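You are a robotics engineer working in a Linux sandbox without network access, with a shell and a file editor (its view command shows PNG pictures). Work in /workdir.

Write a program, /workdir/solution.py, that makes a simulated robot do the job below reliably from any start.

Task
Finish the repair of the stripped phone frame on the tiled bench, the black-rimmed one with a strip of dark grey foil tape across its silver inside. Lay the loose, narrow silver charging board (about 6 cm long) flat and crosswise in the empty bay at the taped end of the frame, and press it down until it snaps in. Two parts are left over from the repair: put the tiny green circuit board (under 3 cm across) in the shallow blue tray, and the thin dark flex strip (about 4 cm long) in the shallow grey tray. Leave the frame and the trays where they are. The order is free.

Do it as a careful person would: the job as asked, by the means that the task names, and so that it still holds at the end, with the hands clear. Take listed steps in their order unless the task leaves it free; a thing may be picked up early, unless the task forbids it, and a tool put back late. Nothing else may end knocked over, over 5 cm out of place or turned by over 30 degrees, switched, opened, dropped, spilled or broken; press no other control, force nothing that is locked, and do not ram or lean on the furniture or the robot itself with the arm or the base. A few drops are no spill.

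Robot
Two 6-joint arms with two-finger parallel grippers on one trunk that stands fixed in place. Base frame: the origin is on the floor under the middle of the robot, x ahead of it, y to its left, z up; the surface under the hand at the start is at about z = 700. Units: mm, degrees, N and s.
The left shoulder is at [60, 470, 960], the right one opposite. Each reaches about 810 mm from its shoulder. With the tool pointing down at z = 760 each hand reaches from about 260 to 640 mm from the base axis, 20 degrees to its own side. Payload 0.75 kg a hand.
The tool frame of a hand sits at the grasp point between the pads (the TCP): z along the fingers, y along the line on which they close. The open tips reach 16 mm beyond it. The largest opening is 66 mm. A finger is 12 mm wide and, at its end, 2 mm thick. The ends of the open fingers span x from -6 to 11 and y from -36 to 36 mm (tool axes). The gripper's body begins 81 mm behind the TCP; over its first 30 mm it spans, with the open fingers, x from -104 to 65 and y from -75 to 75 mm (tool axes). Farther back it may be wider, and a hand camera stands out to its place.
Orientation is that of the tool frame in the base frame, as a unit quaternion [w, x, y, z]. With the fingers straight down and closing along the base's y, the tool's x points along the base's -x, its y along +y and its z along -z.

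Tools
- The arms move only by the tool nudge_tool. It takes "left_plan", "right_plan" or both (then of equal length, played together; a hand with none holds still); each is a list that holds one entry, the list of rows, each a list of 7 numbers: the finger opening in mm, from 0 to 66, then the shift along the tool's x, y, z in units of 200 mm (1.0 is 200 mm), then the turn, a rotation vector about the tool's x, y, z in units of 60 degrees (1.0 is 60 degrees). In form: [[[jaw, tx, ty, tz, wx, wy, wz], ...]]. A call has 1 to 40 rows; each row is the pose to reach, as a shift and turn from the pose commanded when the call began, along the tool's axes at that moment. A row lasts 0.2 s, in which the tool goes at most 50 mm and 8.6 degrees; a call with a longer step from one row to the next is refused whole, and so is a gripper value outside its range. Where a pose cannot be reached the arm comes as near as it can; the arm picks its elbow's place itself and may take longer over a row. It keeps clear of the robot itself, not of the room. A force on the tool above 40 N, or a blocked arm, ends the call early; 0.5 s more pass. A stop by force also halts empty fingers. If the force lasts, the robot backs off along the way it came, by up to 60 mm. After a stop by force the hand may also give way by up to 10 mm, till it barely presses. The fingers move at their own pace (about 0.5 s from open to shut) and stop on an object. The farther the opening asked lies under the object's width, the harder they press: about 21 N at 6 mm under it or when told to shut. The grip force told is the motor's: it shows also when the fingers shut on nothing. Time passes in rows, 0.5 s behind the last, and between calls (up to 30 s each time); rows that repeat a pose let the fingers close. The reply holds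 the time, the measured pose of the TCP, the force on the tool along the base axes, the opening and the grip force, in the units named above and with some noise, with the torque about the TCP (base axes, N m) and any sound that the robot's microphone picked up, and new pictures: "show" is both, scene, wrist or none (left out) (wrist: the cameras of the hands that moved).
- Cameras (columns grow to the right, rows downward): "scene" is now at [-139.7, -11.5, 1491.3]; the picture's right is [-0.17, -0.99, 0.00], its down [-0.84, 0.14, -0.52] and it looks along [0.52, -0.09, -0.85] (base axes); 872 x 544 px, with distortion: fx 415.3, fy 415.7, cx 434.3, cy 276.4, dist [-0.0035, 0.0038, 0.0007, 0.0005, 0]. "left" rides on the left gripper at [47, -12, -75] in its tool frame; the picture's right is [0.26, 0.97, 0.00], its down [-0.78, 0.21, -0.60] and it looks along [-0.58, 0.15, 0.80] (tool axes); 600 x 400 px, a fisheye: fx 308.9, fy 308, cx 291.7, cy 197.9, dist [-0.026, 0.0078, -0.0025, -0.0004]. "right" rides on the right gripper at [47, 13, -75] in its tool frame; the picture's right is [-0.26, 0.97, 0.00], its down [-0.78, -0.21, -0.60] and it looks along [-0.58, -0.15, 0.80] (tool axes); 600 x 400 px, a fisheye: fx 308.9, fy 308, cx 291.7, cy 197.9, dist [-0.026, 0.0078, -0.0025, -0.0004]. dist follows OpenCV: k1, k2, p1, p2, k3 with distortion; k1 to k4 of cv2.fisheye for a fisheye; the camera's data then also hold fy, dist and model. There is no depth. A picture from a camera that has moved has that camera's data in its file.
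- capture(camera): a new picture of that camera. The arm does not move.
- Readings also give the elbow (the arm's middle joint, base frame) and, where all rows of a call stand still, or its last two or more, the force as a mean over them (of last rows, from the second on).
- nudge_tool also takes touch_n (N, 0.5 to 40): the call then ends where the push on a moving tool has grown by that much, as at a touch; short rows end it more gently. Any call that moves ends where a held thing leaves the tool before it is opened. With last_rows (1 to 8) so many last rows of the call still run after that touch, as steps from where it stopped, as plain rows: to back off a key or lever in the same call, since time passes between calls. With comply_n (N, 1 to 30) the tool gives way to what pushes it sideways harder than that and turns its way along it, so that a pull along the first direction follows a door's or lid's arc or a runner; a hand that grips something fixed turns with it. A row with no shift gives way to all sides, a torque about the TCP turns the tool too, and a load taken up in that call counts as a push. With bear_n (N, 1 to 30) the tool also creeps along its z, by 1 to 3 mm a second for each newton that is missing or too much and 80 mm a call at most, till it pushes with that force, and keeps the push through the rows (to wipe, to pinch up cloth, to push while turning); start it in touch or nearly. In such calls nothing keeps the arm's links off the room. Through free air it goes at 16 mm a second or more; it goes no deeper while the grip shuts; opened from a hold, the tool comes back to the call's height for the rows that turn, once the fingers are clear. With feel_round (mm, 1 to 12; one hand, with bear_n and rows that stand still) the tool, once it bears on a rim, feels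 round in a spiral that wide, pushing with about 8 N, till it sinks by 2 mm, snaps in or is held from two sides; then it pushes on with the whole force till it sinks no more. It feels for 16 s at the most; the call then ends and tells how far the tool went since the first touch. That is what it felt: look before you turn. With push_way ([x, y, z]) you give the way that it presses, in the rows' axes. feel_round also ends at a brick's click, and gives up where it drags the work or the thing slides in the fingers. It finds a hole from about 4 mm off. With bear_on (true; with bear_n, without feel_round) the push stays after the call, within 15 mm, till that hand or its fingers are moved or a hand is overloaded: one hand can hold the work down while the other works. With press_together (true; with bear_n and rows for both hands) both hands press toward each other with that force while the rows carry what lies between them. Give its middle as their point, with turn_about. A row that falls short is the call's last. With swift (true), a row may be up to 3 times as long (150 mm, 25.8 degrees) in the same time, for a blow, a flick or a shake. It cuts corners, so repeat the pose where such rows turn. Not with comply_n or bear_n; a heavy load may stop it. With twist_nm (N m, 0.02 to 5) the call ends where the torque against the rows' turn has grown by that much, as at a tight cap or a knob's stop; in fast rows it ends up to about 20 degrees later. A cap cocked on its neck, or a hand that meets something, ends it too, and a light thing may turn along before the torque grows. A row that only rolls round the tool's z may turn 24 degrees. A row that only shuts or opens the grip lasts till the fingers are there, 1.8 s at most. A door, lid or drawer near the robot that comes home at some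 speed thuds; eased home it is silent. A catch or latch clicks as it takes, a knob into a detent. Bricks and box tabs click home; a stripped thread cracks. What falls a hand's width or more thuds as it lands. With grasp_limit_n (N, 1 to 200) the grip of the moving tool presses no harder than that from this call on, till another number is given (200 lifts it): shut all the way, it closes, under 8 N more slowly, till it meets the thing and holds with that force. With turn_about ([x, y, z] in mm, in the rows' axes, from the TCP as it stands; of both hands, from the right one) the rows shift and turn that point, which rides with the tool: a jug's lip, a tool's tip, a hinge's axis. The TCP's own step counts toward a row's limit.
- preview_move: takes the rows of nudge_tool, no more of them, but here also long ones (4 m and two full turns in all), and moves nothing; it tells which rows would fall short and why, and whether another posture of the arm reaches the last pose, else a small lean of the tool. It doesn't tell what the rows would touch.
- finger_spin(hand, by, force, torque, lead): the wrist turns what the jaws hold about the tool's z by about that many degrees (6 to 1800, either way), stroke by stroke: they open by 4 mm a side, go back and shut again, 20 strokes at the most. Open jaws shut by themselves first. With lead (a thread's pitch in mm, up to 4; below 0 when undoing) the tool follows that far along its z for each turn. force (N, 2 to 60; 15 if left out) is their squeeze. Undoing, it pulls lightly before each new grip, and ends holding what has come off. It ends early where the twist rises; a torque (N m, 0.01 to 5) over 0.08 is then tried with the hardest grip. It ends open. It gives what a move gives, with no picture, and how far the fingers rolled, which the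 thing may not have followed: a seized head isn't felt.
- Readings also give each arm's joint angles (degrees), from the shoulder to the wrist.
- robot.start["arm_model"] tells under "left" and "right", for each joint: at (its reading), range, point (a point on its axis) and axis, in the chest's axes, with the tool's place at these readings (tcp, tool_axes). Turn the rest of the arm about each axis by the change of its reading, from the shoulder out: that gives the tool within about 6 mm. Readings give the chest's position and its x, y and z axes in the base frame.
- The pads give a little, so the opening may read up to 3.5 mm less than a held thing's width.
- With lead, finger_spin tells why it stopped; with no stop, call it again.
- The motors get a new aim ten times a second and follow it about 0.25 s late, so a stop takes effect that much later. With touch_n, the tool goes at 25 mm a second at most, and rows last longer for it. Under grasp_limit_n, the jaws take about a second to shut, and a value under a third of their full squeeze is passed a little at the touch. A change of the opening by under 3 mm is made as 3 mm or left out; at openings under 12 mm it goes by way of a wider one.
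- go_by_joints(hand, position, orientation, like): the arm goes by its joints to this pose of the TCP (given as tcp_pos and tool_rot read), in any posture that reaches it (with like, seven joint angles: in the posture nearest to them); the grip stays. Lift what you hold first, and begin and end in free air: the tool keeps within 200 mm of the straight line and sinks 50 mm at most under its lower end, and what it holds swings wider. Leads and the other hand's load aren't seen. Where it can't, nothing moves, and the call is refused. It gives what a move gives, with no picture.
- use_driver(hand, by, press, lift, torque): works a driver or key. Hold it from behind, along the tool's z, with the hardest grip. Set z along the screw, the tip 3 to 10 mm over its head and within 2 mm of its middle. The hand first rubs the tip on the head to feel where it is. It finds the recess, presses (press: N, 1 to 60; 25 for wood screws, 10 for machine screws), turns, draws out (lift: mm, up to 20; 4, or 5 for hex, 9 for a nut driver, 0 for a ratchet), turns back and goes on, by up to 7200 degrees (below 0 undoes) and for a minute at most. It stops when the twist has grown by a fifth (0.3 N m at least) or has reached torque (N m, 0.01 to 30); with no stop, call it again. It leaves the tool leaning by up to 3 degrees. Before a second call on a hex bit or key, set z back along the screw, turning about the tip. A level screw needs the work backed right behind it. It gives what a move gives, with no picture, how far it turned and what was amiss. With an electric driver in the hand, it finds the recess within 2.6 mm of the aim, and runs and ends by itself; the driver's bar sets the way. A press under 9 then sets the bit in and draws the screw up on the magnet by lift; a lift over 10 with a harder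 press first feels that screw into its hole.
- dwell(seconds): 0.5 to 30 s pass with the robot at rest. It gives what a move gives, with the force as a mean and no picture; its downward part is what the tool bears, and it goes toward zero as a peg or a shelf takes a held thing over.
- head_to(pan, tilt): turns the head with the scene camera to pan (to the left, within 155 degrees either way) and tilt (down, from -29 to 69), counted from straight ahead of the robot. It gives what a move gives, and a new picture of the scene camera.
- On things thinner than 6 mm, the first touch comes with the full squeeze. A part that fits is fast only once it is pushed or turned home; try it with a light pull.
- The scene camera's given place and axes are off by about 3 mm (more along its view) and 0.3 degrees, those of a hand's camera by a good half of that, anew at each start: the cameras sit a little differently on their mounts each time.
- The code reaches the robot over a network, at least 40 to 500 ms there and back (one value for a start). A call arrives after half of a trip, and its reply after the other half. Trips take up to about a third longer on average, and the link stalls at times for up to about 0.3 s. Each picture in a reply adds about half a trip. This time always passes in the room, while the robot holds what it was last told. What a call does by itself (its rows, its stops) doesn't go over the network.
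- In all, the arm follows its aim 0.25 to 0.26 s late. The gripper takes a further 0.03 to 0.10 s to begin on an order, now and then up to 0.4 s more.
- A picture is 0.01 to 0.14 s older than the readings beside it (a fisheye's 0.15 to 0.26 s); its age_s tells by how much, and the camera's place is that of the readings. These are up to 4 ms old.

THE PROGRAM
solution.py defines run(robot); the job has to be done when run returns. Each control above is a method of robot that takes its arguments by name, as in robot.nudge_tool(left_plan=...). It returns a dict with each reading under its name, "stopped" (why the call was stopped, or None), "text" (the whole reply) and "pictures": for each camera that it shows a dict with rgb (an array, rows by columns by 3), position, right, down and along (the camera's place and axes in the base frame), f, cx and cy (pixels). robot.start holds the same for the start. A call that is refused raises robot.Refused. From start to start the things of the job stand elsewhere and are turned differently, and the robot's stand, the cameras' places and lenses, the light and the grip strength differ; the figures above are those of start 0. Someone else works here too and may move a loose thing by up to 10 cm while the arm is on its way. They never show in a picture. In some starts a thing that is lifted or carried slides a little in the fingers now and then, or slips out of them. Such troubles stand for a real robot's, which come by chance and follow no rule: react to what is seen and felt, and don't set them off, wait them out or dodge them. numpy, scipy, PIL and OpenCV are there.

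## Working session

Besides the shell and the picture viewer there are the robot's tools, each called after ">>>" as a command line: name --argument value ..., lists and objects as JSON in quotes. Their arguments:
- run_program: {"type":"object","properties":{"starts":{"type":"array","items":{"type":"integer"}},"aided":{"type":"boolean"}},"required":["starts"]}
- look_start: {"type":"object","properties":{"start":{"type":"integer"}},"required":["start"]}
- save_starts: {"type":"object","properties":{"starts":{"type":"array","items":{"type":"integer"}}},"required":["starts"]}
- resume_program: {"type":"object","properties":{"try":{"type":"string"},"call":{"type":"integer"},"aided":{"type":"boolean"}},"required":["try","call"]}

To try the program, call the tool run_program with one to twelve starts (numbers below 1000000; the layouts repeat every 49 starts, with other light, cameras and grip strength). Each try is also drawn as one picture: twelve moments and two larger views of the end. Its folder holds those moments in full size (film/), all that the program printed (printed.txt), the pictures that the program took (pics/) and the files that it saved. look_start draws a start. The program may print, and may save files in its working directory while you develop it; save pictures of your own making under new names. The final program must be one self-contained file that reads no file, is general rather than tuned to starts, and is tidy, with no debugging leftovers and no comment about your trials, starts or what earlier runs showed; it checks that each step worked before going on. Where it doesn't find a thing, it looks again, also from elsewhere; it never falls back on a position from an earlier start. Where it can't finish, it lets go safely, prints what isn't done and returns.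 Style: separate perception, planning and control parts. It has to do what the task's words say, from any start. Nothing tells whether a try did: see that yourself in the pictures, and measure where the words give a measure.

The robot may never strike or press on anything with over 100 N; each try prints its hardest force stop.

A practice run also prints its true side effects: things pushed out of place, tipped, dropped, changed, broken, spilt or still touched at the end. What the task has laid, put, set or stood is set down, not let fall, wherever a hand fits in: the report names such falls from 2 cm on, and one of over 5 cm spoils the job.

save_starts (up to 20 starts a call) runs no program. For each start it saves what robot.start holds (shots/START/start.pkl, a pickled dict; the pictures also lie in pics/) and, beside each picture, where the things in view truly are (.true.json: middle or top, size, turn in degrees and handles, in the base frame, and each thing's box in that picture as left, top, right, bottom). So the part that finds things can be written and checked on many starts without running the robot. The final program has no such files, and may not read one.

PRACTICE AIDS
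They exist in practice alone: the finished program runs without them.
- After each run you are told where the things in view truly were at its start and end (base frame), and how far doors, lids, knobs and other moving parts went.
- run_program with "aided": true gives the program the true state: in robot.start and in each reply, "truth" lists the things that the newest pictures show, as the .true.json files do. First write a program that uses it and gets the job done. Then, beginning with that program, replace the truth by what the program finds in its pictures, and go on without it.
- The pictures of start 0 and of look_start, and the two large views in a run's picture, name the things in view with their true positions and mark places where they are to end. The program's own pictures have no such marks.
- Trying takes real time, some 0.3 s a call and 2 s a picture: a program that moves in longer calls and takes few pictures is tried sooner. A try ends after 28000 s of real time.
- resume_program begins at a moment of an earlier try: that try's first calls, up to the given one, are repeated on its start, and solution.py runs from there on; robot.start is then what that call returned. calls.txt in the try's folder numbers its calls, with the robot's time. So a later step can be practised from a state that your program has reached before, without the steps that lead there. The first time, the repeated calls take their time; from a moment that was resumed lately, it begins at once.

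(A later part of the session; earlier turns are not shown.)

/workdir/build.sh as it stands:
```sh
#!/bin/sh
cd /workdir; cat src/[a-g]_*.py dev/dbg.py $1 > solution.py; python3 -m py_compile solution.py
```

```bash
cd /workdir; cat src/a_head.py; cat src/b_shapes.py
```

```text
"""Finish the phone repair: snap the charging board into the frame and sort the two left-over parts.

Units are mm, degrees and N. Places are in the base frame, with the bench as a level plane.
The file has five parts: geometry, shapes, perception, planning and control; the job comes last.
"""
from contextlib import suppress
from copy import copy
from dataclasses import dataclass, replace
from itertools import cycle, islice, permutations, product
from typing import NamedTuple

import cv2
import numpy as np
from scipy.ndimage import correlate1d, map_coordinates
from scipy.spatial.transform import Rotation

BENCH_Z = 700.0
TIP = np.array([3.8, 0.0, 16.0])   # middle between the fingers' ends, in the tool frame
TIP_HALF = 4.9                     # half the length of a finger's end along the tool's x
WIDE = 66.0                        # the fingers' largest opening
UP = np.array([0.0, 0.0, 1.0])


# ------------------------------------------------------------------ geometry

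def turn(vector):
    """Rotation matrix of a rotation vector in degrees."""
    return cv2.Rodrigues(np.radians(np.asarray(vector, float)))[0]


def turn_vector(rot):
    return Rotation.from_matrix(rot).as_rotvec(degrees=True)


def angle_between(rot, other):
    return np.linalg.norm(turn_vector(rot @ other.T))


def yawed(angle):
    return turn([0.0, 0.0, angle])


def rolled(angle):
    return turn([angle, 0.0, 0.0])


def yaw_of(rot):
    return np.degrees(np.arctan2(rot[1, 0], rot[0, 0]))


def heading(angle):
    return yawed(angle)[:, 0]


def wrap(angle, period=360.0):
    return (angle + period / 2) % period - period / 2


def hand_rotation(yaw, lean=0.0):
    """Fingers down, closing across the heading yaw; lean tips them forward along that heading."""
    return yawed(yaw) @ turn([0.0, -lean, 0.0]) @ np.diag([-1.0, 1.0, -1.0])


def tip_drop(lean):
    """How far the lowest corner of a leaning finger lies under the middle of its end."""
    return TIP_HALF * abs(np.sin(np.radians(lean)))


# ------------------------------------------------------------------ shapes

class Shape:
    """What a thing looks like from above, in its own frame.

    paint lists polygons with their colours as shares of the bench's colour, the outline first.
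    edges lists straight edges as (start, end, foot, top), each with the darker side on its left:
    an upright wall that shows its foot to a camera on its bright side and its top to any other.
    """

    def __init__(self, name, height, paint, edges=(), spacing=1.0, period=360.0, thing=None):
        self.name, self.height, self.paint, self.period = name, height, paint, period
        self.thing = thing or self   # the thing as it mostly looks, if this is another look of it
        self.outline = np.array(paint[0][0], float)
        self.radius = np.linalg.norm(self.outline, axis=1).max()
        rows = []
        for start, end, foot, top in edges:
            start, end = np.array(start, float), np.array(end, float)
            length = np.linalg.norm(end - start)
            count = max(1, round(length / spacing))
            for part in (np.arange(count) + 0.8) / (count + 0.6):
                rows.append([*(start + part * (end - start)), *((end - start) / length), foot, top])
        rows = np.array(rows).reshape(-1, 6)
        self.spots, self.ways, self.foot, self.top = rows[:, :2], rows[:, 2:4], rows[:, 4], rows[:, 5]

    def corners(self):
        return np.array([(x, y, z) for x, y in self.outline for z in (0.0, self.height)])

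    def drawing(self, yaw, step, half, ground):
        """The thing turned by yaw on a plain ground, and the cells that it covers."""
        size = 2 * half + 1
        colours = np.full((4 * size, 4 * size, 3), ground, np.float32)
        cover = np.zeros((4 * size, 4 * size), np.float32)
        for corners, colour in self.paint:
            cells = 4 * (np.array(corners) @ yawed(yaw)[:2, :2].T / step + half) + 1.5
            cv2.fillPoly(colours, [np.round(16 * cells).astype(np.int32)], colour, shift=4)
            cv2.fillPoly(cover, [np.round(16 * cells).astype(np.int32)], 1.0, shift=4)
        return [cv2.resize(image, (size, size), interpolation=cv2.INTER_AREA) for image in (colours, cover)]

    def edges(self, eye):
        """Points on the edges as an eye in the thing's frame sees them, and their directions."""
        to_eye = eye[:2] - self.spots
        outside = to_eye[:, 0] * self.ways[:, 1] - to_eye[:, 1] * self.ways[:, 0] > 0
        points = np.column_stack([self.spots, np.where(outside, self.foot, self.top)])
        return points, np.column_stack([self.ways, np.zeros(len(points))])


def ring(corners, foot, top):
    """The edges of a dark polygon whose corners run anticlockwise."""
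    return [(a, b, foot, top) for a, b in zip(corners, corners[1:] + corners[:1])]


def box(x0, x1, y0, y1):
    return [(x0, y0), (x1, y0), (x1, y1), (x0, y1)]


def disc(x, y, radius):
    return [(x + radius * np.cos(angle), y + radius * np.sin(angle)) for angle in np.arange(6) * np.pi / 3]


def rounded(half_x, half_y, cut):
    x, y = half_x - cut, half_y - cut
    return [(-x, -half_y), (x, -half_y), (half_x, -y), (half_x, y),
            (x, half_y), (-x, half_y), (-half_x, y), (-half_x, -y)]


def mirrored(corners):
    return [(x, -y) for x, y in corners[::-1]]


def notched(inset):
    """The charging board's outline, drawn so far inside its edge."""
    corners = rounded(31.1 - inset, 8.05 - inset, 1.8)
    notch = [(11.5 - inset, inset - 8.05), (11.5 - inset, inset - 2.6),
             (20 + inset, inset - 2.6), (20 + inset, inset - 8.05)]
    return corners[:1] + notch + corners[1:]


BENCH, DARK = (1.0, 1.0, 1.0), (0.33, 0.34, 0.38)
STRIP_OUTLINE = [(-21.56, -3.16), (18.26, -3.0), (20.15, 2.36), (-17.64, 3.2)]
STRIP_PAD = [(-18.4, -0.1), (-13.7, 1.9), (-12.6, -1.1), (-17.2, -3.0)]
STRIP_EDGES, STRIP_BACK_EDGES = ring(STRIP_OUTLINE, 0.0, 1.3), ring(mirrored(STRIP_OUTLINE), 0.0, 1.3)
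GREEN_LABEL = box(-6.6, -3.0, 2.6, 5.5)[::-1]
GREEN_OUTLINE = [(-14.61, 1.89), (-14.42, -4.93), (-8.87, -4.36), (-7.63, -9.61), (1.27, -12.67),
                 (12.34, -12.76), (12.34, 4.94), (8.93, 10.2), (-10.28, 9.47)]
BOARD_HOLES = [disc(-25.0, 3.0, 1.1), disc(24.9, 3.05, 1.1), disc(25.8, -3.4, 1.1)]
BOARD_EDGES = [((-28, -8.1), (11.6, -8.1)), ((11.6, -8.1), (11.6, -2.8)), ((11.6, -2.8), (20.2, -2.8)),
               ((20.2, -2.8), (20.2, -8.1)), ((20.2, -8.1), (28, -8.1)), ((31.05, -5.5), (31.05, 5.5)),
               ((28, 8.1), (6, 8.1)), ((-6, 8.1), (-28, 8.1)), ((-31.05, 5.5), (-31.05, -5.5))]
PLATE_EDGES = [((10.3, -7.3), (-27, -7.3)), ((10.7, -2.5), (10.7, -6.5)), ((20.2, -2), (11.6, -2)),
               ((27.5, -7.25), (22, -7.25)), ((30, 4.5), (30, -4.5)), ((14, 7.2), (27.5, 7.2)),
               ((-27, 7.2), (-6, 7.2)), ((-30.2, -4.5), (-30.2, 4.5))]
CONNECTOR_EDGES = [((6.2, 7), (6.2, 5.5)), ((6.6, 5.3), (12.3, 5.3))]
HOLE_EDGES = [edge for hole in BOARD_HOLES for edge in ring(hole, 2.5, 2.5)]
TAPE = box(-47.0, -29.0, -28.0, 28.0)
TAPE_EDGES, BAY_EDGE = ring(TAPE, 1.45, 1.45), ((-54, 28), (-54, -28), 1.45, 1.45)
RIM_EDGES = [((-68, -36.2), (68, -36.2), 0.0, 4.6), ((75.2, -28), (75.2, 28), 0.0, 4.6),
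             ((68, 36.2), (-52, 36.2), 0.0, 4.6), ((-75.2, -5), (-75.2, -28), 0.0, 4.6)]

STRIP = Shape("flex strip", 1.3, [(STRIP_OUTLINE, DARK), (STRIP_PAD, (1.0, 0.85, 0.5))],
              STRIP_EDGES + STRIP_EDGES[1::2] + ring(STRIP_PAD, 1.1, 1.1)[:2])
STRIP_BACK = Shape(STRIP.name, 1.3, [(mirrored(STRIP_OUTLINE), DARK)],
                   STRIP_BACK_EDGES + STRIP_BACK_EDGES[1::2], thing=STRIP)
STRIP_ON_EDGE = Shape(STRIP.name, 5.8, [(box(-20, 20, -1.5, 1.5), DARK)], ring(box(-19.3, 19.3, -0.5, 0.5), 0.0, 5.8),
                      period=180.0, thing=STRIP)
GREEN = Shape("green board", 1.2,
              [(GREEN_OUTLINE, (0.4, 0.55, 0.35)), (box(-6.5, 0, -6.5, -1), DARK), (box(2, 9.5, -10, -2), DARK),
               (GREEN_LABEL, BENCH)], ring(GREEN_OUTLINE, 0.0, 1.2) + ring(GREEN_LABEL, 1.1, 1.1))
GREEN_BACK = Shape(GREEN.name, 1.2, [(mirrored(GREEN_OUTLINE), (0.4, 0.55, 0.35))],
                   ring(mirrored(GREEN_OUTLINE), 0.0, 1.2), thing=GREEN)
BOARD = Shape("charging board", 4.0,
              [(notched(0), (0.42, 0.45, 0.48)), (notched(0.9), (0.78, 0.83, 0.92)),
               (box(-22.5, -10, -3.7, 6.5), (1.0, 1.05, 1.15)), (box(-4.3, 4, 0.7, 7.7), (1.0, 1.05, 1.15)),
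               (box(6, 12.7, 5, 8), DARK)] + [(hole, DARK) for hole in BOARD_HOLES],
              [(a, b, 0.0, 1.25) for a, b in BOARD_EDGES] + HOLE_EDGES, 1.2)
BOARD_FACE = Shape("charging board's face", 4.0, BOARD.paint,
                   [(a, b, 1.1, 1.1) for a, b in PLATE_EDGES] + 2 * HOLE_EDGES, 1.2)
BOARD_MARKS = Shape("charging board's dark marks", 4.0, BOARD.paint,
                    [(a, b, 0.6, 1.2) for a, b in BOARD_EDGES + CONNECTOR_EDGES] + 4 * HOLE_EDGES, 1.2)
FRAME = Shape("phone frame", 4.6,
              [(rounded(75.2, 36.2, 4), DARK), (rounded(72.5, 33.5, 3), (0.95, 1.05, 1.1)),
               (box(-75.2, -52, -2, 36.2), (1.0, 1.05, 1.1)), (TAPE, DARK), (box(28, 72, -33, 33), (0.7, 0.77, 0.8))],
              2 * TAPE_EDGES + RIM_EDGES, 4.0)
# The metal between the tape and the bay may mirror the dark hand, and then looks like more of the tape.
FRAME_DARKENED = Shape(FRAME.name, 4.6, FRAME.paint, 2 * (TAPE_EDGES[:3] + [BAY_EDGE]) + RIM_EDGES, 4.0, thing=FRAME)
BLUE_TRAY = Shape("blue tray", 24.0,
                  [(rounded(97, 67, 6), (0.15, 0.35, 0.65)), (rounded(86, 56, 4), (0.3, 0.65, 1.25))], period=180.0)
GREY_TRAY = Shape("grey tray", 24.0,
                  [(rounded(97, 67, 6), (0.5, 0.55, 0.62)), (rounded(86, 56, 4), (0.95, 1.05, 1.3))], period=180.0)
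TRAY_WALLS = Shape("a tray's walls", 24.0, GREY_TRAY.paint,
                   ring(rounded(94.5, 64.5, 4), 24.0, 24.0) + ring(rounded(91.5, 61.5, 4), 1.0, 1.0), 4.0)
CAN = Shape("can, with a margin", 144.0, [(rounded(42, 42, 18), (0.8, 0.2, 0.2))])
STAND = Shape("robot's stand, with a margin", 142.0, [(box(-500, 184, -900, 900), DARK)])
LOOKS = {STRIP: (STRIP, STRIP_BACK, STRIP_ON_EDGE), GREEN: (GREEN, GREEN_BACK), FRAME: (FRAME, FRAME_DARKENED)}


class Fingers:
    """The outline of both fingertips at one opening, in the tool frame."""

    def __init__(self, gap):
        self.gap = gap

    def edges(self, eye):
        points, ways = [], []
        for side in (1, -1):
            y = self.gap / 2
            lines = [((8.7, y, 16), (-1.1, y, 16)), ((11.7, y + 8.4, 1), (8.7, y + 2.1, 16))]
            if abs(side * y - eye[1]) > 8:
                lines.append(((-1.1, y, 16), (-6.3, y + 1.4, 1)))
            for start, end in np.array(lines) * [1, side, 1]:
                points.append(start + np.linspace(0.12, 0.88, 10)[:, None] * (end - start))
                ways.append(np.tile(side * (end - start) / np.linalg.norm(end - start), (10, 1)))
        return np.vstack(points), np.vstack(ways)

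    def solids(self):
        """Corners of convex bodies that cover the fingers."""
        y = self.gap / 2
        blade = [(8.7, y, 16), (-1.1, y, 16), (8.7, y + 2.1, 16), (-1.1, y + 2.1, 16),
                 (19, y + 23, -34), (19, y + 2, -34), (-18.5, y + 4, -34), (-18.5, y + 23, -34)]
        root = [(x, y + out, z) for x in (-30, 21) for out in (2, 33) for z in (-36, -70)]
        return [np.array(body, float) * [1, side, 1] for body in (blade, root) for side in (1, -1)]


@dataclass
class Place:
    """Where a thing lies: its origin, its heading and the height of its underside."""
    shape: Shape
    x: float
    y: float
    yaw: float
    z: float = BENCH_Z

    @property
    def origin(self):
        return np.array([self.x, self.y, self.z])

    def point(self, x=0.0, y=0.0, z=0.0):
        return self.origin + yawed(self.yaw) @ [x, y, z]

    def local(self, points):
        return (np.asarray(points, float) - self.origin) @ yawed(self.yaw)

    def clearance(self, points):
        """Level distance from points to the thing's bounding box; negative inside it."""
        low, high = self.shape.outline.min(0), self.shape.outline.max(0)
        local = self.local(points)[..., :2]
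        over = np.maximum(low - local, local - high)
        return np.linalg.norm(np.maximum(over, 0), axis=-1) + np.minimum(over.max(-1), 0)


def distance(place, other):
    return np.hypot(place.x - other.x, place.y - other.y)


def is_near(place, other, reach, angle, period=360.0):
    return distance(place, other) < reach and abs(wrap(place.yaw - other.yaw, period)) < angle
```

```bash
cd /workdir; cp solution.py /tmp/final_v7.py; cp solution.py dev/final_v7_solution.py; ./build.sh dev/main.py; cat dev/main.py | head -120; cat dev/v1.py; cat dev/ck.py
```

```text
def run(robot):
    robot=Spy(robot)
    try: work(robot)
    finally: dump()
import pickle,sys,numpy as np,cv2
L=pickle.load(open(sys.argv[1]+'/log.pkl','rb'))
ims=[]
for i in map(int,sys.argv[2:]):
    r=L[i-1][2]
    for k,p in r.get('pictures',{}).items():
        im=cv2.resize(np.asarray(p['rgb']),(600,400)).copy(); cv2.putText(im,str(i),(5,20),0,0.7,(255,0,0),2); ims.append(im)
while len(ims)%3: ims.append(np.zeros_like(ims[0]))
cv2.imwrite('/tmp/v.png',np.vstack([np.hstack(ims[i:i+3]) for i in range(0,len(ims),3)])[...,::-1])
# end state of each start of a run from the logged truth
import sys,glob,pickle,re,numpy as np
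for d in sorted(glob.glob(f'/workdir/runs/{int(sys.argv[1]):03d}_*'),key=lambda s:int(s.split('start')[1])):
    L=pickle.load(open(d+'/log.pkl','rb')); T={}; snaps=[]
    for i,(n,kw,r) in enumerate(L):
        tt={t['name']:t for t in r.get('truth',[])}
        if 'charging board' in tt and 'stripped phone frame' in tt: pair=tt['charging board'],tt['stripped phone frame']
        T.update(tt)
        if r.get('heard'): snaps.append((i,r['heard']))
    s=f"{d.split('start')[1]:>3} t{L[-1][2]['time']:.0f} heard {snaps}"
    if T:
        b,f=pair; a=np.radians(f['yaw']); v=np.array(b['centre'])-f['centre']
        s+=f" board({v[0]*np.cos(a)+v[1]*np.sin(a)+62.5:.1f},{-v[0]*np.sin(a)+v[1]*np.cos(a):.1f}) {b['foot_top_z']} t{b['tilt']} strip t{T['black flex strip']['tilt']} green t{T['small circuit board']['tilt']}"
    print(s,open(d+'/printed.txt').read().strip()[:200])
    for l in open(d+'/say.txt'):
        if 'TROUBLE' in l or 'UNSEEN' in l: print('      ',l.strip()[:120])
```

```bash
cd /workdir; sed -n 1,545p src/c_percept.py
```

```text
# ------------------------------------------------------------------ perception

NOISE = 0.03   # contrast that the bare bench shows
WORK_MIDDLE, WORK_RADIUS, WORK_X = np.array([420.0, 0.0]), 460.0, (190.0, 680.0)


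@dataclass(frozen=True)
class Sign:
    """How a thing is told: the grid step and least likeness for a hand camera and for the head camera, the least
    share of its edges that must match, and the least sum of that and its likeness where it was not known to lie."""
    step: float
    likeness: float
    far_step: float
    far_likeness: float
    matched: float = 0.0
    evidence: float = 0.0


SIGNS = {STRIP: Sign(1.0, 0.5, 2.0, 0.72, 0.57, 1.48), GREEN: Sign(1.0, 0.45, 2.0, 0.55, 0.5, 1.13),
         BOARD: Sign(1.0, 0.38, 2.0, 0.43, 0.54, 1.2), FRAME: Sign(2.0, 0.35, 3.0, 0.5, 0.68),
         BLUE_TRAY: Sign(4.0, 0.35, 5.0, 0.45), GREY_TRAY: Sign(4.0, 0.35, 5.0, 0.4)}
REACHES = (6, 4, 3, 2, 1.5, 1.5)   # pixels within which an edge is sought, round by round
# A fit may settle on edges that run beside the right ones. These shifts and turns lead on from there.
NEAR_MISSES = {STRIP: list(product((-5, 0, 5), (0,), (0, 180))),
               FRAME: sorted(product(range(-10, 11, 2), range(-10, 11, 2), (0,)), key=np.linalg.norm)}
TILTS = [(roll, 0, 0) for roll in (0, -14, 14, -28, 28)] + [(0, -9, 0), (0, 9, 0)]   # of a board on the frame's rim
TRAYS = (BLUE_TRAY, GREY_TRAY)
LARGE = (*TRAYS, FRAME)


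class Picture:
    """One camera picture with its lens model and the camera's pose as the robot tells it."""

    def __init__(self, data):
        self.rgb = np.asarray(data["rgb"])
        self.grey = cv2.GaussianBlur(self.rgb.astype(np.float32).mean(2), (0, 0), 0.7)
        self.eye = np.array(data["position"], float)
        axes = np.array([data["right"], data["down"], data["along"]], float).T
        self.axes = Rotation.from_matrix(axes).as_matrix()
        self.focal = np.array([data["f"], data.get("fy", data["f"])])
        self.centre = np.array([data["cx"], data["cy"]])
        self.dist = np.array(data["dist"], float)
        self.fisheye = data["model"] == "fisheye"
        self.hidden = np.zeros(self.grey.shape, np.uint8)
        if self.fisheye:
            rows, cols = np.indices(self.grey.shape)
            self.hidden[np.hypot(cols - self.centre[0], rows - self.centre[1]) > 0.985 * self.focal[0]] = 1

    def lens(self, points):
        """Pixels of points given in the camera's own frame."""
        x, y, z, k = points[..., 0], points[..., 1], points[..., 2], self.dist
        if self.fisheye:
            radius = np.maximum(np.hypot(x, y), 1e-9)
            angle = np.arctan2(radius, z)
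            gain = angle * np.polyval([*k[3::-1], 1.0], angle ** 2) / radius
            u, v = x * gain, y * gain
        else:
            x, y = x / np.maximum(z, 1.0), y / np.maximum(z, 1.0)
            square = x * x + y * y
            gain = np.polyval([k[4], k[1], k[0], 1.0], square)
            u = x * gain + 2 * k[2] * x * y + k[3] * (square + 2 * x * x)
            v = y * gain + 2 * k[3] * x * y + k[2] * (square + 2 * y * y)
        return np.stack([u, v], -1) * self.focal + self.centre

    def pixels(self, points):
        return self.lens((np.asarray(points, float) - self.eye) @ self.axes)

    def shows(self, pixels):
        return map_coordinates(self.hidden, pixels.T[::-1], order=0, cval=1) == 0

    def hide(self, corners):
        """Mask a convex body whose corners are given in the camera's own frame."""
        parts = np.linspace(0, 1, 8)[:, None, None, None]
        wires = (corners[:, None] * parts + corners[None] * (1 - parts)).reshape(-1, 3)
        hull = cv2.convexHull(np.clip(self.lens(wires), -3000, 3000).round().astype(np.int32))
        cv2.fillConvexPoly(self.hidden, hull, 1)
        cv2.polylines(self.hidden, [hull], True, 1, 5)

    def inside(self, edge):
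        """The same picture with all that lies beyond the bench's front edge masked."""
        masked = copy(self)
        masked.hidden = self.hidden.copy()
        for y in self.eye[1] + np.arange(-120, 120, 30):
            patch = np.array([(*corner, BENCH_Z) for corner in box(edge - 40, edge, y, y + 30)])
            masked.hide((patch - self.eye) @ self.axes)
        return masked

    def top_view(self, middle, half, step, z):
        """The level plane at height z seen from above: colours, what is visible, and the grid's offsets."""
        offsets = np.arange(-int(half / step), int(half / step) + 1) * step
        xs, ys = np.meshgrid(middle[0] + offsets, middle[1] + offsets)
        at = self.pixels(np.dstack([xs, ys, np.full_like(xs, z)])).astype(np.float32)
        spread = np.linalg.norm(at[len(at) // 2, len(at) // 2] - at[len(at) // 2, len(at) // 2 + 1])
        colours = cv2.remap(cv2.GaussianBlur(self.rgb, (0, 0), 0.35 * spread), at, None, cv2.INTER_LINEAR)
        hidden = cv2.remap(self.hidden, at, None, cv2.INTER_NEAREST, borderValue=1)
        return colours, cv2.dilate(hidden, np.ones((3, 3), np.uint8)) == 0, offsets

    def colours(self, points):
        """Colours at those of the points that are visible."""
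        at = self.pixels(points)
        at = at[self.shows(at)].round().astype(int)
        return self.rgb[at[:, 1], at[:, 0]].astype(float)


def find_steps(picture, pixels, normals, reach):
    """Along each normal, the offset and the height of the strongest step from dark to bright."""
    offsets = np.arange(-reach - 1, reach + 1.01, 0.5)
    at = pixels[:, None] + offsets[None, :, None] * normals[:, None]
    profile = map_coordinates(picture.grey, [at[..., 1], at[..., 0]], order=1, mode="nearest")
    slope, offsets = profile[:, 2:] - profile[:, :-2], offsets[1:-1]
    best = np.argmax((slope * np.exp(-0.35 * (offsets / reach) ** 2))[:, 1:-1], 1) + 1
    before, peak, after = (slope[np.arange(len(best)), best + k] for k in (-1, 0, 1))
    shift = 0.5 * (before - after) / np.minimum(before - 2 * peak + after, -1e-6)
    return offsets[best] + 0.5 * np.clip(shift, -1, 1), np.where((peak >= before) & (peak >= after), peak, 0.0)


@dataclass
class Fit:
    values: np.ndarray
    covariance: np.ndarray
    seen: float      # share of the shape's edge points that the picture shows
    matched: float   # share of those that lie on an edge of the picture


class Sighting(NamedTuple):
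    place: Place
    fit: Fit
    likeness: float

    def merit(self):
        """How well it is borne out; a thing is likelier to have its usual look."""
        shape = self.place.shape
        edges = self.fit.matched * min(self.fit.seen / 0.7, 1.0) * (1.0 if shape is shape.thing else 0.9)
        return edges if shape.thing is FRAME else edges + 0.7 * self.likeness


def fit_edges(picture, shape, pose, prior, covariance, reaches, start=None):
    """Adjust values, from start or from their Gaussian prior, until the shape's edges lie on those of the picture.

    pose(values) gives the shape's rotation and origin in the camera's frame.
    """
    values, stiffness = np.array(prior if start is None else start), np.linalg.inv(covariance)

    def project(trial, points):
        rot, origin = pose(trial)
        return picture.lens(points @ rot.T + origin)

    for reach in reaches:
        rot, origin = pose(values)
        points, ways = shape.edges(-rot.T @ origin)
        pixels = project(values, points)
        along = project(values, points + 0.1 * ways) - pixels
        normals = along[:, ::-1] * [-1, 1] / np.linalg.norm(along, axis=1, keepdims=True)
        offsets, heights = find_steps(picture, pixels, normals, reach)
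        seen = picture.shows(pixels)
        used = seen & (heights > 2.5)
        found = pixels + offsets[:, None] * normals
        slopes = np.array([((project(values + 1e-3 * unit, points) - pixels) * normals).sum(1) / 1e-3
                           for unit in np.eye(len(values))]).T
        scale = max(0.35, reach / 4)
        for _ in range(5):
            misses = ((project(values, points) - found) * normals).sum(1)
            weights = used / (1 + (misses / scale) ** 2) / (1.4 * scale) ** 2
            information = slopes.T @ (slopes * weights[:, None]) + stiffness
            values -= np.linalg.solve(information, slopes.T @ (weights * misses) + stiffness @ (values - prior))
    matched = (used & (np.abs(misses) < 0.7)).sum() / max(seen.sum(), 1)
    return Fit(values, np.linalg.inv(information), seen.mean(), matched)


def contrasts(colours, visible, reach):
    """Brightness and two hues of each cell against its surroundings, which takes out shade and glare."""
    mix = np.array([[1 / 3, 1 / 3, 1 / 3], [1.2, 0.0, -1.2], [-1.0, 2.0, -1.0]], np.float32)
    weight = visible.astype(np.float32)[..., None]
    values = cv2.GaussianBlur(np.log(colours + 0.08) @ mix.T, (0, 0), 0.6) * weight
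    around = cv2.GaussianBlur(values, (0, 0), reach) / (cv2.GaussianBlur(weight, (0, 0), reach)[..., None] + 1e-3)
    return (values - around) * weight


def candidates(picture, shape, middle, radius, step, least, z=BENCH_Z, ground=BENCH):
    """The places within radius of middle that look more like the shape than least: (likeness, place), best first."""
    reach = max(0.12 * shape.radius / step, 2.0)
    half = int(shape.radius / step + 1.5 * reach) + 1
    yaws = np.linspace(0, shape.period, int(np.radians(shape.period) * shape.radius / (2 * step)) + 6, endpoint=False)
    colours, visible, offsets = picture.top_view(middle, radius + (half + 1) * step, step, z + 0.4 * shape.height)
    field = contrasts(colours.astype(np.float32) / 130, visible, reach)
    energy, scores = (field ** 2).sum(2) + NOISE ** 2, []
    for yaw in yaws:
        drawing, cover = shape.drawing(yaw, step, half, ground)
        zone = (cv2.GaussianBlur(cover, (0, 0), reach) > 0.06).astype(np.float32)
        pattern = contrasts(drawing, np.ones(cover.shape, bool), reach) * zone[..., None]
        pattern /= np.linalg.norm(pattern)
        shown = 1.0
        if picture.fisheye:
            shown = cv2.matchTemplate(visible.astype(np.float32), (pattern ** 2).sum(2), cv2.TM_CCORR)
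        scores.append(cv2.matchTemplate(field, pattern, cv2.TM_CCORR)
                      / np.sqrt(cv2.matchTemplate(energy, zone, cv2.TM_CCORR) * np.maximum(shown, 0.55)))
    scores, near = np.array(scores), max(2, int(0.4 * shape.radius / step))
    cells = np.argwhere(scores > least)
    for k, row, col in cells[np.argsort(-scores[scores > least])]:
        if scores[k, row, col] > least:
            place = Place(shape, middle[0] + offsets[col + half], middle[1] + offsets[row + half], yaws[k], z)
            yield float(scores[k, row, col]), place
            alike = np.abs(wrap(yaws - yaws[k], shape.period)) < 100
            scores[alike, max(0, row - near):row + near + 1, max(0, col - near):col + near + 1] = 0


def edge_candidates(picture, shape, middle, radius, count):
    """The poses within radius of middle in which a shape's edges best meet those of the picture.

    Each comes as (likeness, rotation, origin). The ground may be any, and the shape may lean on something.
    """
    step, found = 0.5, []
    half = int(shape.radius / step) + 3
    colours, visible, offsets = picture.top_view(middle, radius + (half + 1) * step, step, middle[2] + shape.top.mean())
    grey = cv2.GaussianBlur(np.log(colours.mean(2, dtype=np.float32) + 10), (0, 0), 1.0)
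    slopes = np.dstack(np.gradient(grey)[::-1]) * visible[..., None]
    slopes /= np.linalg.norm(slopes, axis=2, keepdims=True) + 0.04
    slant = (middle - picture.eye)[:2] / (picture.eye - middle)[2]
    for yaw, tilt in product(range(0, 360, 2), TILTS):
        rot, pattern = yawed(yaw) @ turn(tilt), np.zeros((2 * half + 1, 2 * half + 1, 2), np.float32)
        spots = shape.spots @ (rot[:2, :2] + np.outer(slant, rot[2, :2])).T
        cols, rows = np.clip(spots / step + half, 0, 2 * half).round().astype(int).T
        np.add.at(pattern, (rows, cols), (shape.ways[:, ::-1] * [1, -1]) @ yawed(yaw)[:2, :2].T / len(rows))
        scores = cv2.matchTemplate(slopes, pattern, cv2.TM_CCORR)
        row, col = np.unravel_index(scores.argmax(), scores.shape)
        found.append((scores[row, col], rot, middle + [offsets[col + half], offsets[row + half], 0.0]))
    distinct = []
    for likeness, rot, origin in sorted(found, key=lambda option: -option[0])[:60]:
        if all(np.linalg.norm(origin - at) > 2.5 or angle_between(rot, other) > 5 for _, other, at in distinct):
            distinct.append((likeness, rot, origin))
    trace("edge likeness", [(round(float(a), 2), round(p[0]), round(p[1]), round(yaw_of(r))) for a, r, p in distinct[:4]])
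    return distinct[:count]


def find_bench_edge(picture, y, low, high):
    """The bench's front edge between two values of x: where it crosses y and its slant in degrees, or None.

    Narrow strips of the top view vote for each sharp step in them, and the straight line with most votes wins.
    """
    step, middle = (picture.eye[2] - BENCH_Z) / 260, (low + high) / 2
    colours, visible, offsets = picture.top_view((middle, y), max(high - middle, 150 * step) + 12 * step, step, BENCH_Z)

    def strips(cells):
        return cells[:len(cells) // 8 * 8].reshape(-1, 8, *cells.shape[1:]).mean(1)

    seen = cv2.erode((strips(visible) == 1).astype(np.uint8), np.ones((1, 13), np.uint8)).astype(float)
    side = np.array([1.0, 1.0, 0.3, -0.2, -0.3, -0.27])
    sharp = (correlate1d(strips(np.log(colours + 12.0)), np.r_[-side[::-1], 0.0, side], axis=1) ** 2).sum(2)
    slants = np.arange(-12, 12.01, 0.2)
    cols = np.arange(len(offsets)) + np.outer(np.tan(np.radians(slants)), strips(offsets) / step)[..., None]
    rows = np.broadcast_to(np.arange(len(seen))[:, None], cols.shape)
    votes, voters = (map_coordinates(cells, [rows, cols], order=1).sum(1)
                     for cells in (seen * sharp / (sharp + 0.0225), seen))
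    scores = votes / (voters + 3) * (np.abs(offsets) <= high - middle)
    k, col = np.unravel_index(scores.argmax(), scores.shape)
    # Where the bench's front face shows, its lower edge makes a second line a little farther out.
    inner = scores[max(0, k - 4):k + 5].max(0) * (offsets > offsets[col] + 2.5) * (offsets < offsets[col] + 12)
    crossing = middle + offsets[inner.argmax() if inner.max() > 0.8 * scores[k, col] else col]
    trace("edge", scores[k, col], middle + offsets[col], inner.max(), crossing, slants[k])
    return (crossing, slants[k]) if scores[k, col] > 0.5 else None


class HandEye:
    """A hand camera, and the running estimate of how far the hand truly lies from its readings.

    The error is a shift of the fingertips and a turn about them. Every thing that is seen lying
    on the level bench tells the tilt and the height of the hand, and so improves it.
    """

    def __init__(self, side, start):
        picture = Picture(start["pictures"][side])
        tcp, rot = tool_reading(start, side)
        self.side = side
        self.given_eye, self.mount_axes = rot.T @ (picture.eye - tcp), rot.T @ picture.axes
        self.mount_eye, self.calibration = self.given_eye, 0.5
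        self.calibrate(picture, start[side + "_finger_gap"])
        self.error = np.zeros(6)
        self.covariance = np.diag(np.square([1.0, 1.0, 5.0, 3.0, 3.0, 3.0]))
        self.last_tip, self.last_rot = tcp, rot

    def calibrate(self, picture, gap):
        """Find the camera's true place on the hand from the wide open fingertips; the best picture counts."""
        fit = fit_edges(picture, Fingers(gap), lambda values: (self.mount_axes.T, -self.mount_axes.T @ values),
                        self.given_eye, np.eye(3) * 16.0, (14, 9, 5, 3, 2, 2))
        if fit.matched > self.calibration:
            self.mount_eye, self.calibration = fit.values, fit.matched

    def true_pose(self, tip, rot, error=None):
        error = self.error if error is None else error
        return tip + error[:3], turn(error[3:]) @ rot

    def read_pose(self, tip, rot):
        return tip - self.error[:3], turn(self.error[3:]).T @ rot

    def picture(self, reply):
        """The hand's picture in a reply, with the fingers masked."""
        picture, gap = Picture(reply["pictures"][self.side]), reply[self.side + "_finger_gap"]
        if gap > 60 and self.calibration < 0.8:
            self.calibrate(picture, gap)
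        picture.read_rot = picture.axes @ self.mount_axes.T
        picture.read_tip = np.array(reply[self.side + "_tcp_pos"]) + picture.read_rot @ TIP
        for body in Fingers(gap).solids():
            picture.hide((body - self.mount_eye) @ self.mount_axes)
        way = np.linalg.norm(picture.read_tip - self.last_tip) / 100
        way += angle_between(picture.read_rot, self.last_rot) / 15
        self.last_tip, self.last_rot = picture.read_tip, picture.read_rot
        self.covariance = self.covariance + np.diag(
            np.square([0.05, 0.05, 0.5, 0.08, 0.08, 0.1]) + way * np.square([0.1, 0.1, 1.5, 0.6, 0.6, 0.3]))
        self.aim(picture)
        return picture

    def camera_pose(self, picture, error):
        tip, rot = self.true_pose(picture.read_tip, picture.read_rot, error)
        return tip + rot @ (self.mount_eye - TIP), rot @ self.mount_axes

    def aim(self, picture):
        picture.eye, picture.axes = self.camera_pose(picture, self.error)

    def fit(self, picture, guess, reaches, earlier=None):
        """Fit the hand's error, from where an earlier fit left it, and a level thing's place; nothing is kept yet."""
        def pose(values):
            eye, axes = self.camera_pose(picture, values[:6])
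            return axes.T @ yawed(values[8]), axes.T @ ([values[6], values[7], guess.z] - eye)

        prior = np.r_[self.error, guess.x, guess.y, guess.yaw]
        covariance = np.diag(np.square([0.0] * 6 + [8.0, 8.0, 6.0]))
        covariance[:6, :6] = self.covariance
        start = np.r_[earlier.values[:6], prior[6:]] if earlier else prior
        fit = fit_edges(picture, guess.shape, pose, prior, covariance, reaches, start)
        return Place(guess.shape, *fit.values[6:], guess.z), fit

    def keep(self, picture, fit):
        self.error, self.covariance = fit.values[:6], fit.covariance[:6, :6]
        self.aim(picture)

    def correct(self, index, change, doubt):
        """Take in a measurement, with so much doubt, by which one of the error's values should change."""
        gain = self.covariance[index] / (self.covariance[index, index] + doubt ** 2)
        self.error = self.error + gain * change
        self.covariance = self.covariance - np.outer(gain, self.covariance[index])

    def bench_edge(self, picture, low, high):
        """The x of the bench's front edge, or None. The edge runs along y, and so tells the hand's heading."""
        self.aim(picture)
        tip = self.true_pose(picture.read_tip, picture.read_rot)[0]
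        line = find_bench_edge(picture, tip[1], low, high)
        if line is None:
            return None
        self.correct(5, line[1], 0.8)
        self.aim(picture)
        return tip[0] + (line[0] - tip[0]) * np.cos(np.radians(line[1]))

    def sightings(self, picture, known, found):
        """Fits of a thing from where it was known to lie and from the places (likeness, place) that look like it."""
        def sighting(guess, reaches, earlier=None):
            place, fit = self.fit(picture, guess, reaches, earlier)
            likenesses = [likeness for likeness, other in found if is_near(place, other, 9, 15, 180)]
            return Sighting(place, fit, max(likenesses + [SIGNS[thing].likeness]))

        thing, tried = known.shape.thing, []
        for wider in ((), (9, 6), (12, 9)) if thing in (BOARD, FRAME) else ((),):
            tried += [sighting(guess, wider + REACHES) for guess in [place for _, place in found] + [known]]
            best = max(tried, key=Sighting.merit)
            if best.fit.matched > 0.8:
                break
        for x, y, flip in NEAR_MISSES.get(thing, ()):
            guess = Place(known.shape, *best.place.point(x, y)[:2], best.place.yaw + flip, known.z)
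            tried.append(sighting(guess, REACHES, best.fit))
            if thing is FRAME and tried[-1].fit.matched > 0.82:
                break
        return tried

    def locate(self, picture, known, radius, free, ground=BENCH):
        """Where a thing lies now, given where it was last seen; None if the picture does not show it.

        free(place) tells whether it can lie there. It may have fallen on another side.
        """
        thing, tried = known.shape.thing, []
        sign = SIGNS[thing]
        for shape in LOOKS.get(thing, [thing]):
            found = candidates(picture, shape, known.origin, radius, sign.step, sign.likeness, known.z, ground)
            found = list(islice(((likeness, place) for likeness, place in found if free(place)), 4))
            trace('likeness', shape.name, [(round(a, 2), round(p.x), round(p.y), round(p.yaw)) for a, p in found])
            if not len(shape.spots):
                return found[0][1] if found else None
            tried += self.sightings(picture, replace(known, shape=shape), found)
            place, fit, likeness = max(tried, key=Sighting.merit)
            trace("locate", LOOKS.get(thing, [thing]).index(place.shape), place, "like", likeness, "seen", fit.seen, "matched", fit.matched, fit.values[2:5], np.sqrt(np.diag(fit.covariance))[2:5])
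            if fit.matched > 0.77:
                break
        credible = is_near(place, known, 5, 5) or likeness + fit.matched > sign.evidence
        shown = fit.matched > sign.matched and fit.seen > (0.3 if thing is FRAME else 0.4)
        if credible and shown and (place.shape not in (BOARD, STRIP_ON_EDGE) or free(place)):
            self.keep(picture, fit)
            return place
        self.covariance = self.covariance + np.diag(np.square([0.0, 0.0, 1.5, 0.8, 0.8, 0.0]))
        return None


class BoardFit:
    """The charging board's pose, fitted near a guess by one set of its edges.

    doubt tells how well its height and its tilt are known.
    """

    def __init__(self, picture, shape, rot, origin, doubt):
        def in_camera(values):
            return picture.axes.T @ rot @ turn(values[3:]), picture.axes.T @ (origin + rot @ values[:3] - picture.eye)

        self.picture, self.in_camera = picture, in_camera
        self.spread = np.diag(np.square([2.0, 2.0, 0.7 * doubt, 2.0 * doubt, 2.0 * doubt, 3.0]))
        fit = fit_edges(picture, shape, in_camera, np.zeros(6), self.spread, (4, 3, 2, 1.5, 1.5))
        self.values, self.seen, self.matched = fit.values, fit.seen, fit.matched
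        self.rot, self.origin = rot @ turn(fit.values[3:]), origin + rot @ fit.values[:3]

    def merit(self, likeness, other):
        """How well the likeness of the guess, the fitted edges and another set of edges bear the pose out."""
        check = fit_edges(self.picture, other, self.in_camera, self.values, self.spread, (1.5,))
        trace("merit", likeness, self.matched, check.matched, self.seen)
        return (likeness + self.matched + check.matched) * min(1.0, 0.55 + 0.6 * self.seen)

    def mask(self):
        self.picture.hide((BOARD.corners() @ self.rot.T + self.origin - self.picture.eye) @ self.picture.axes)


def locate_on_frame(picture, middle, radius):
    """Where the charging board lies on the frame or leans on it, within radius of middle; None if it does not show.

    It is sought by its bright face and then, as it may be turned from the light, by its dark marks.
    """
    top, best = 1.5, None
    for shape, other in permutations((BOARD_FACE, BOARD_MARKS)):
        if top < 1.75:
            for likeness, rot, origin in edge_candidates(picture, shape, np.r_[middle[:2], BENCH_Z + 3], radius, 12):
                fit = BoardFit(picture, shape, rot, origin, 2.5)
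                if (merit := fit.merit(likeness, other)) > top:
                    top, best = merit, fit
    trace("track", top, best and (best.values, best.seen, best.matched))
    return best and Place(BOARD, *best.origin[:2], yaw_of(best.rot), max(best.origin[2], BENCH_Z + 1))


def locate_tray(picture, known):
    """A tray's place next to the known one, set right by its rim and its base as far as a hand's picture shows them."""
    colours = cv2.GaussianBlur(np.log(picture.rgb + 10.0), (0, 0), 0.8)
    field = 0.3 * colours.mean(2) + 3j * (colours[..., 2] - colours[..., 0])   # hue counts most, for shadows
    field[picture.hidden > 0] = np.nan
    eye = known.local(picture.eye)
    points, ways = TRAY_WALLS.edges(eye)
    across, weights = 1.2 * np.cross(ways, UP), (150 / np.linalg.norm(points - eye, axis=1)) ** 2
    shifts = np.array(list(product(range(-24, 25, 2), range(-24, 25, 2), (0,))))
    top, best = 8.0, known
    for angle in (-4, -2, 0, 2, 4):
        rot = yawed(known.yaw + angle)
        sides = [known.origin + shifts[:, None] + side @ rot.T for side in (points - across, points + across)]
        inner, outer = (map_coordinates(field, picture.pixels(side).T[::-1], order=0, cval=np.nan) for side in sides)
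        scores = weights @ np.nan_to_num(np.log1p(np.abs(inner - outer) / 0.2) - 0.5)
        scores -= (shifts ** 2).sum(1) / 60 + (angle / 3) ** 2
        if scores.max() > top:
            top = scores.max()
            best = Place(known.shape, *(known.origin + shifts[scores.argmax()])[:2], known.yaw + angle)
    return best


class BoardInHand:
    """The charging board's pose in the fingers, followed by sight as it may slide there.

    It may also hang rolled about its length. That is left so, for it falls flat when it is let go.
    """

    def __init__(self, place, tip, rot):
        self.rot, self.origin, self.roll = rot.T @ yawed(place.yaw), rot.T @ (place.origin - tip), 0.0

    def pose(self, tip, rot):
        return rot @ self.rot, tip + rot @ self.origin

    def hand_pose(self, place, height):
        """The pose of the hand that holds the board's lower edge level, so high over a place."""
        rot, hang = yawed(place.yaw) @ self.rot.T, np.abs(BOARD.outline @ rolled(self.roll)[2, :2]).max()
        return place.origin + (height + hang) * UP - rot @ self.origin, rot

    def follow(self, eye, picture):
        """Take in a picture, and tell whether the board shows in it. Its height and slope show less and count less."""
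        facing, at = self.pose(*eye.true_pose(picture.read_tip, picture.read_rot))
        shifts, best = sorted(product(range(-4, 5, 2), range(-4, 5, 2), (0,)), key=np.linalg.norm), None
        for shift, roll in product(shifts, (self.roll, 0, -12, 12, -24, 24)):
            fit = BoardFit(picture, BOARD_FACE, facing @ rolled(roll), at + facing @ shift, 1.0)
            if fit.seen > 0.3 and fit.matched > (best.matched + 0.05 if best else 0.5):
                best = fit
                if fit.matched > 0.75:
                    break
        if best:
            best.mask()
            yaw, slope, self.roll = Rotation.from_matrix(facing.T @ best.rot).as_euler("ZYX", degrees=True)
            self.origin = self.origin + self.rot @ ((best.origin - at) @ facing * [1.0, 1.0, 0.4])
            self.rot = self.rot @ turn([0.0, 0.4 * slope, yaw])
            trace("roll", self.roll, best.seen, best.matched)
        return best is not None


def survey(picture):
    """What a picture of the head camera shows: the places of the things that are plain to see, and for each thing
    the places at which it may lie, best first."""
    def possible(place):
        within = WORK_X[0] < place.x < WORK_X[1] and np.linalg.norm(place.origin[:2] - WORK_MIDDLE) < WORK_RADIUS
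        clear = within and all(other.clearance(place.origin) > 5 for other in plain if other.shape in LARGE)
        return clear and (place.shape in LARGE or lies_free(picture, place))

    plain, hints = [], {}
    for shape in (*LARGE, GREEN, STRIP, BOARD):
        sign = SIGNS[shape]
        found = candidates(picture, shape, WORK_MIDDLE, WORK_RADIUS, sign.far_step, 0.72 * sign.far_likeness)
        found = list(islice(((likeness, place) for likeness, place in found if possible(place)), 2))
        trace("survey", [(round(a, 2), round(p.x), round(p.y)) for a, p in found])
        plain += [place for likeness, place in found[:1] if likeness > sign.far_likeness]
        hints[shape] = [place for _, place in found]
    return plain, hints


def lies_free(picture, place):
    """Whether the bright bench shows on most sides of a place."""
    around = np.array([place.origin + (place.shape.radius + 6) * heading(angle) for angle in range(0, 360, 15)])
    colours, _, _ = picture.top_view(WORK_MIDDLE, 200, 10.0, BENCH_Z)
    brightness = picture.colours(around).mean(1)
    return (brightness > 0.5 * np.percentile(colours.mean(2), 70)).sum() > 0.7 * len(around)


def find_cans(picture):
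    """The places of upright red cans in a picture of the head camera."""
    votes = []
    for height in np.linspace(-10, 110, 8):
        colours, visible, offsets = picture.top_view(WORK_MIDDLE, 620, 6.0, BENCH_Z + height)
        votes.append(visible & (colours[..., 0] > 1.8 * colours[..., 1:].max(2) + 5))
    score, cans = cv2.blur(np.mean(votes, 0), (7, 7)), []
    while score.max() > 0.35 and len(cans) < 3:
        row, col = np.unravel_index(score.argmax(), score.shape)
        cans.append(Place(CAN, WORK_MIDDLE[0] + offsets[col], WORK_MIDDLE[1] + offsets[row], 0.0))
        cv2.circle(score, (int(col), int(row)), 25, 0.0, -1)
    return cans


def tool_reading(reply, side):
    w, x, y, z = reply[side + "_tool_rot"]
    return np.array(reply[side + "_tcp_pos"], float), Rotation.from_quat([x, y, z, w]).as_matrix()
```

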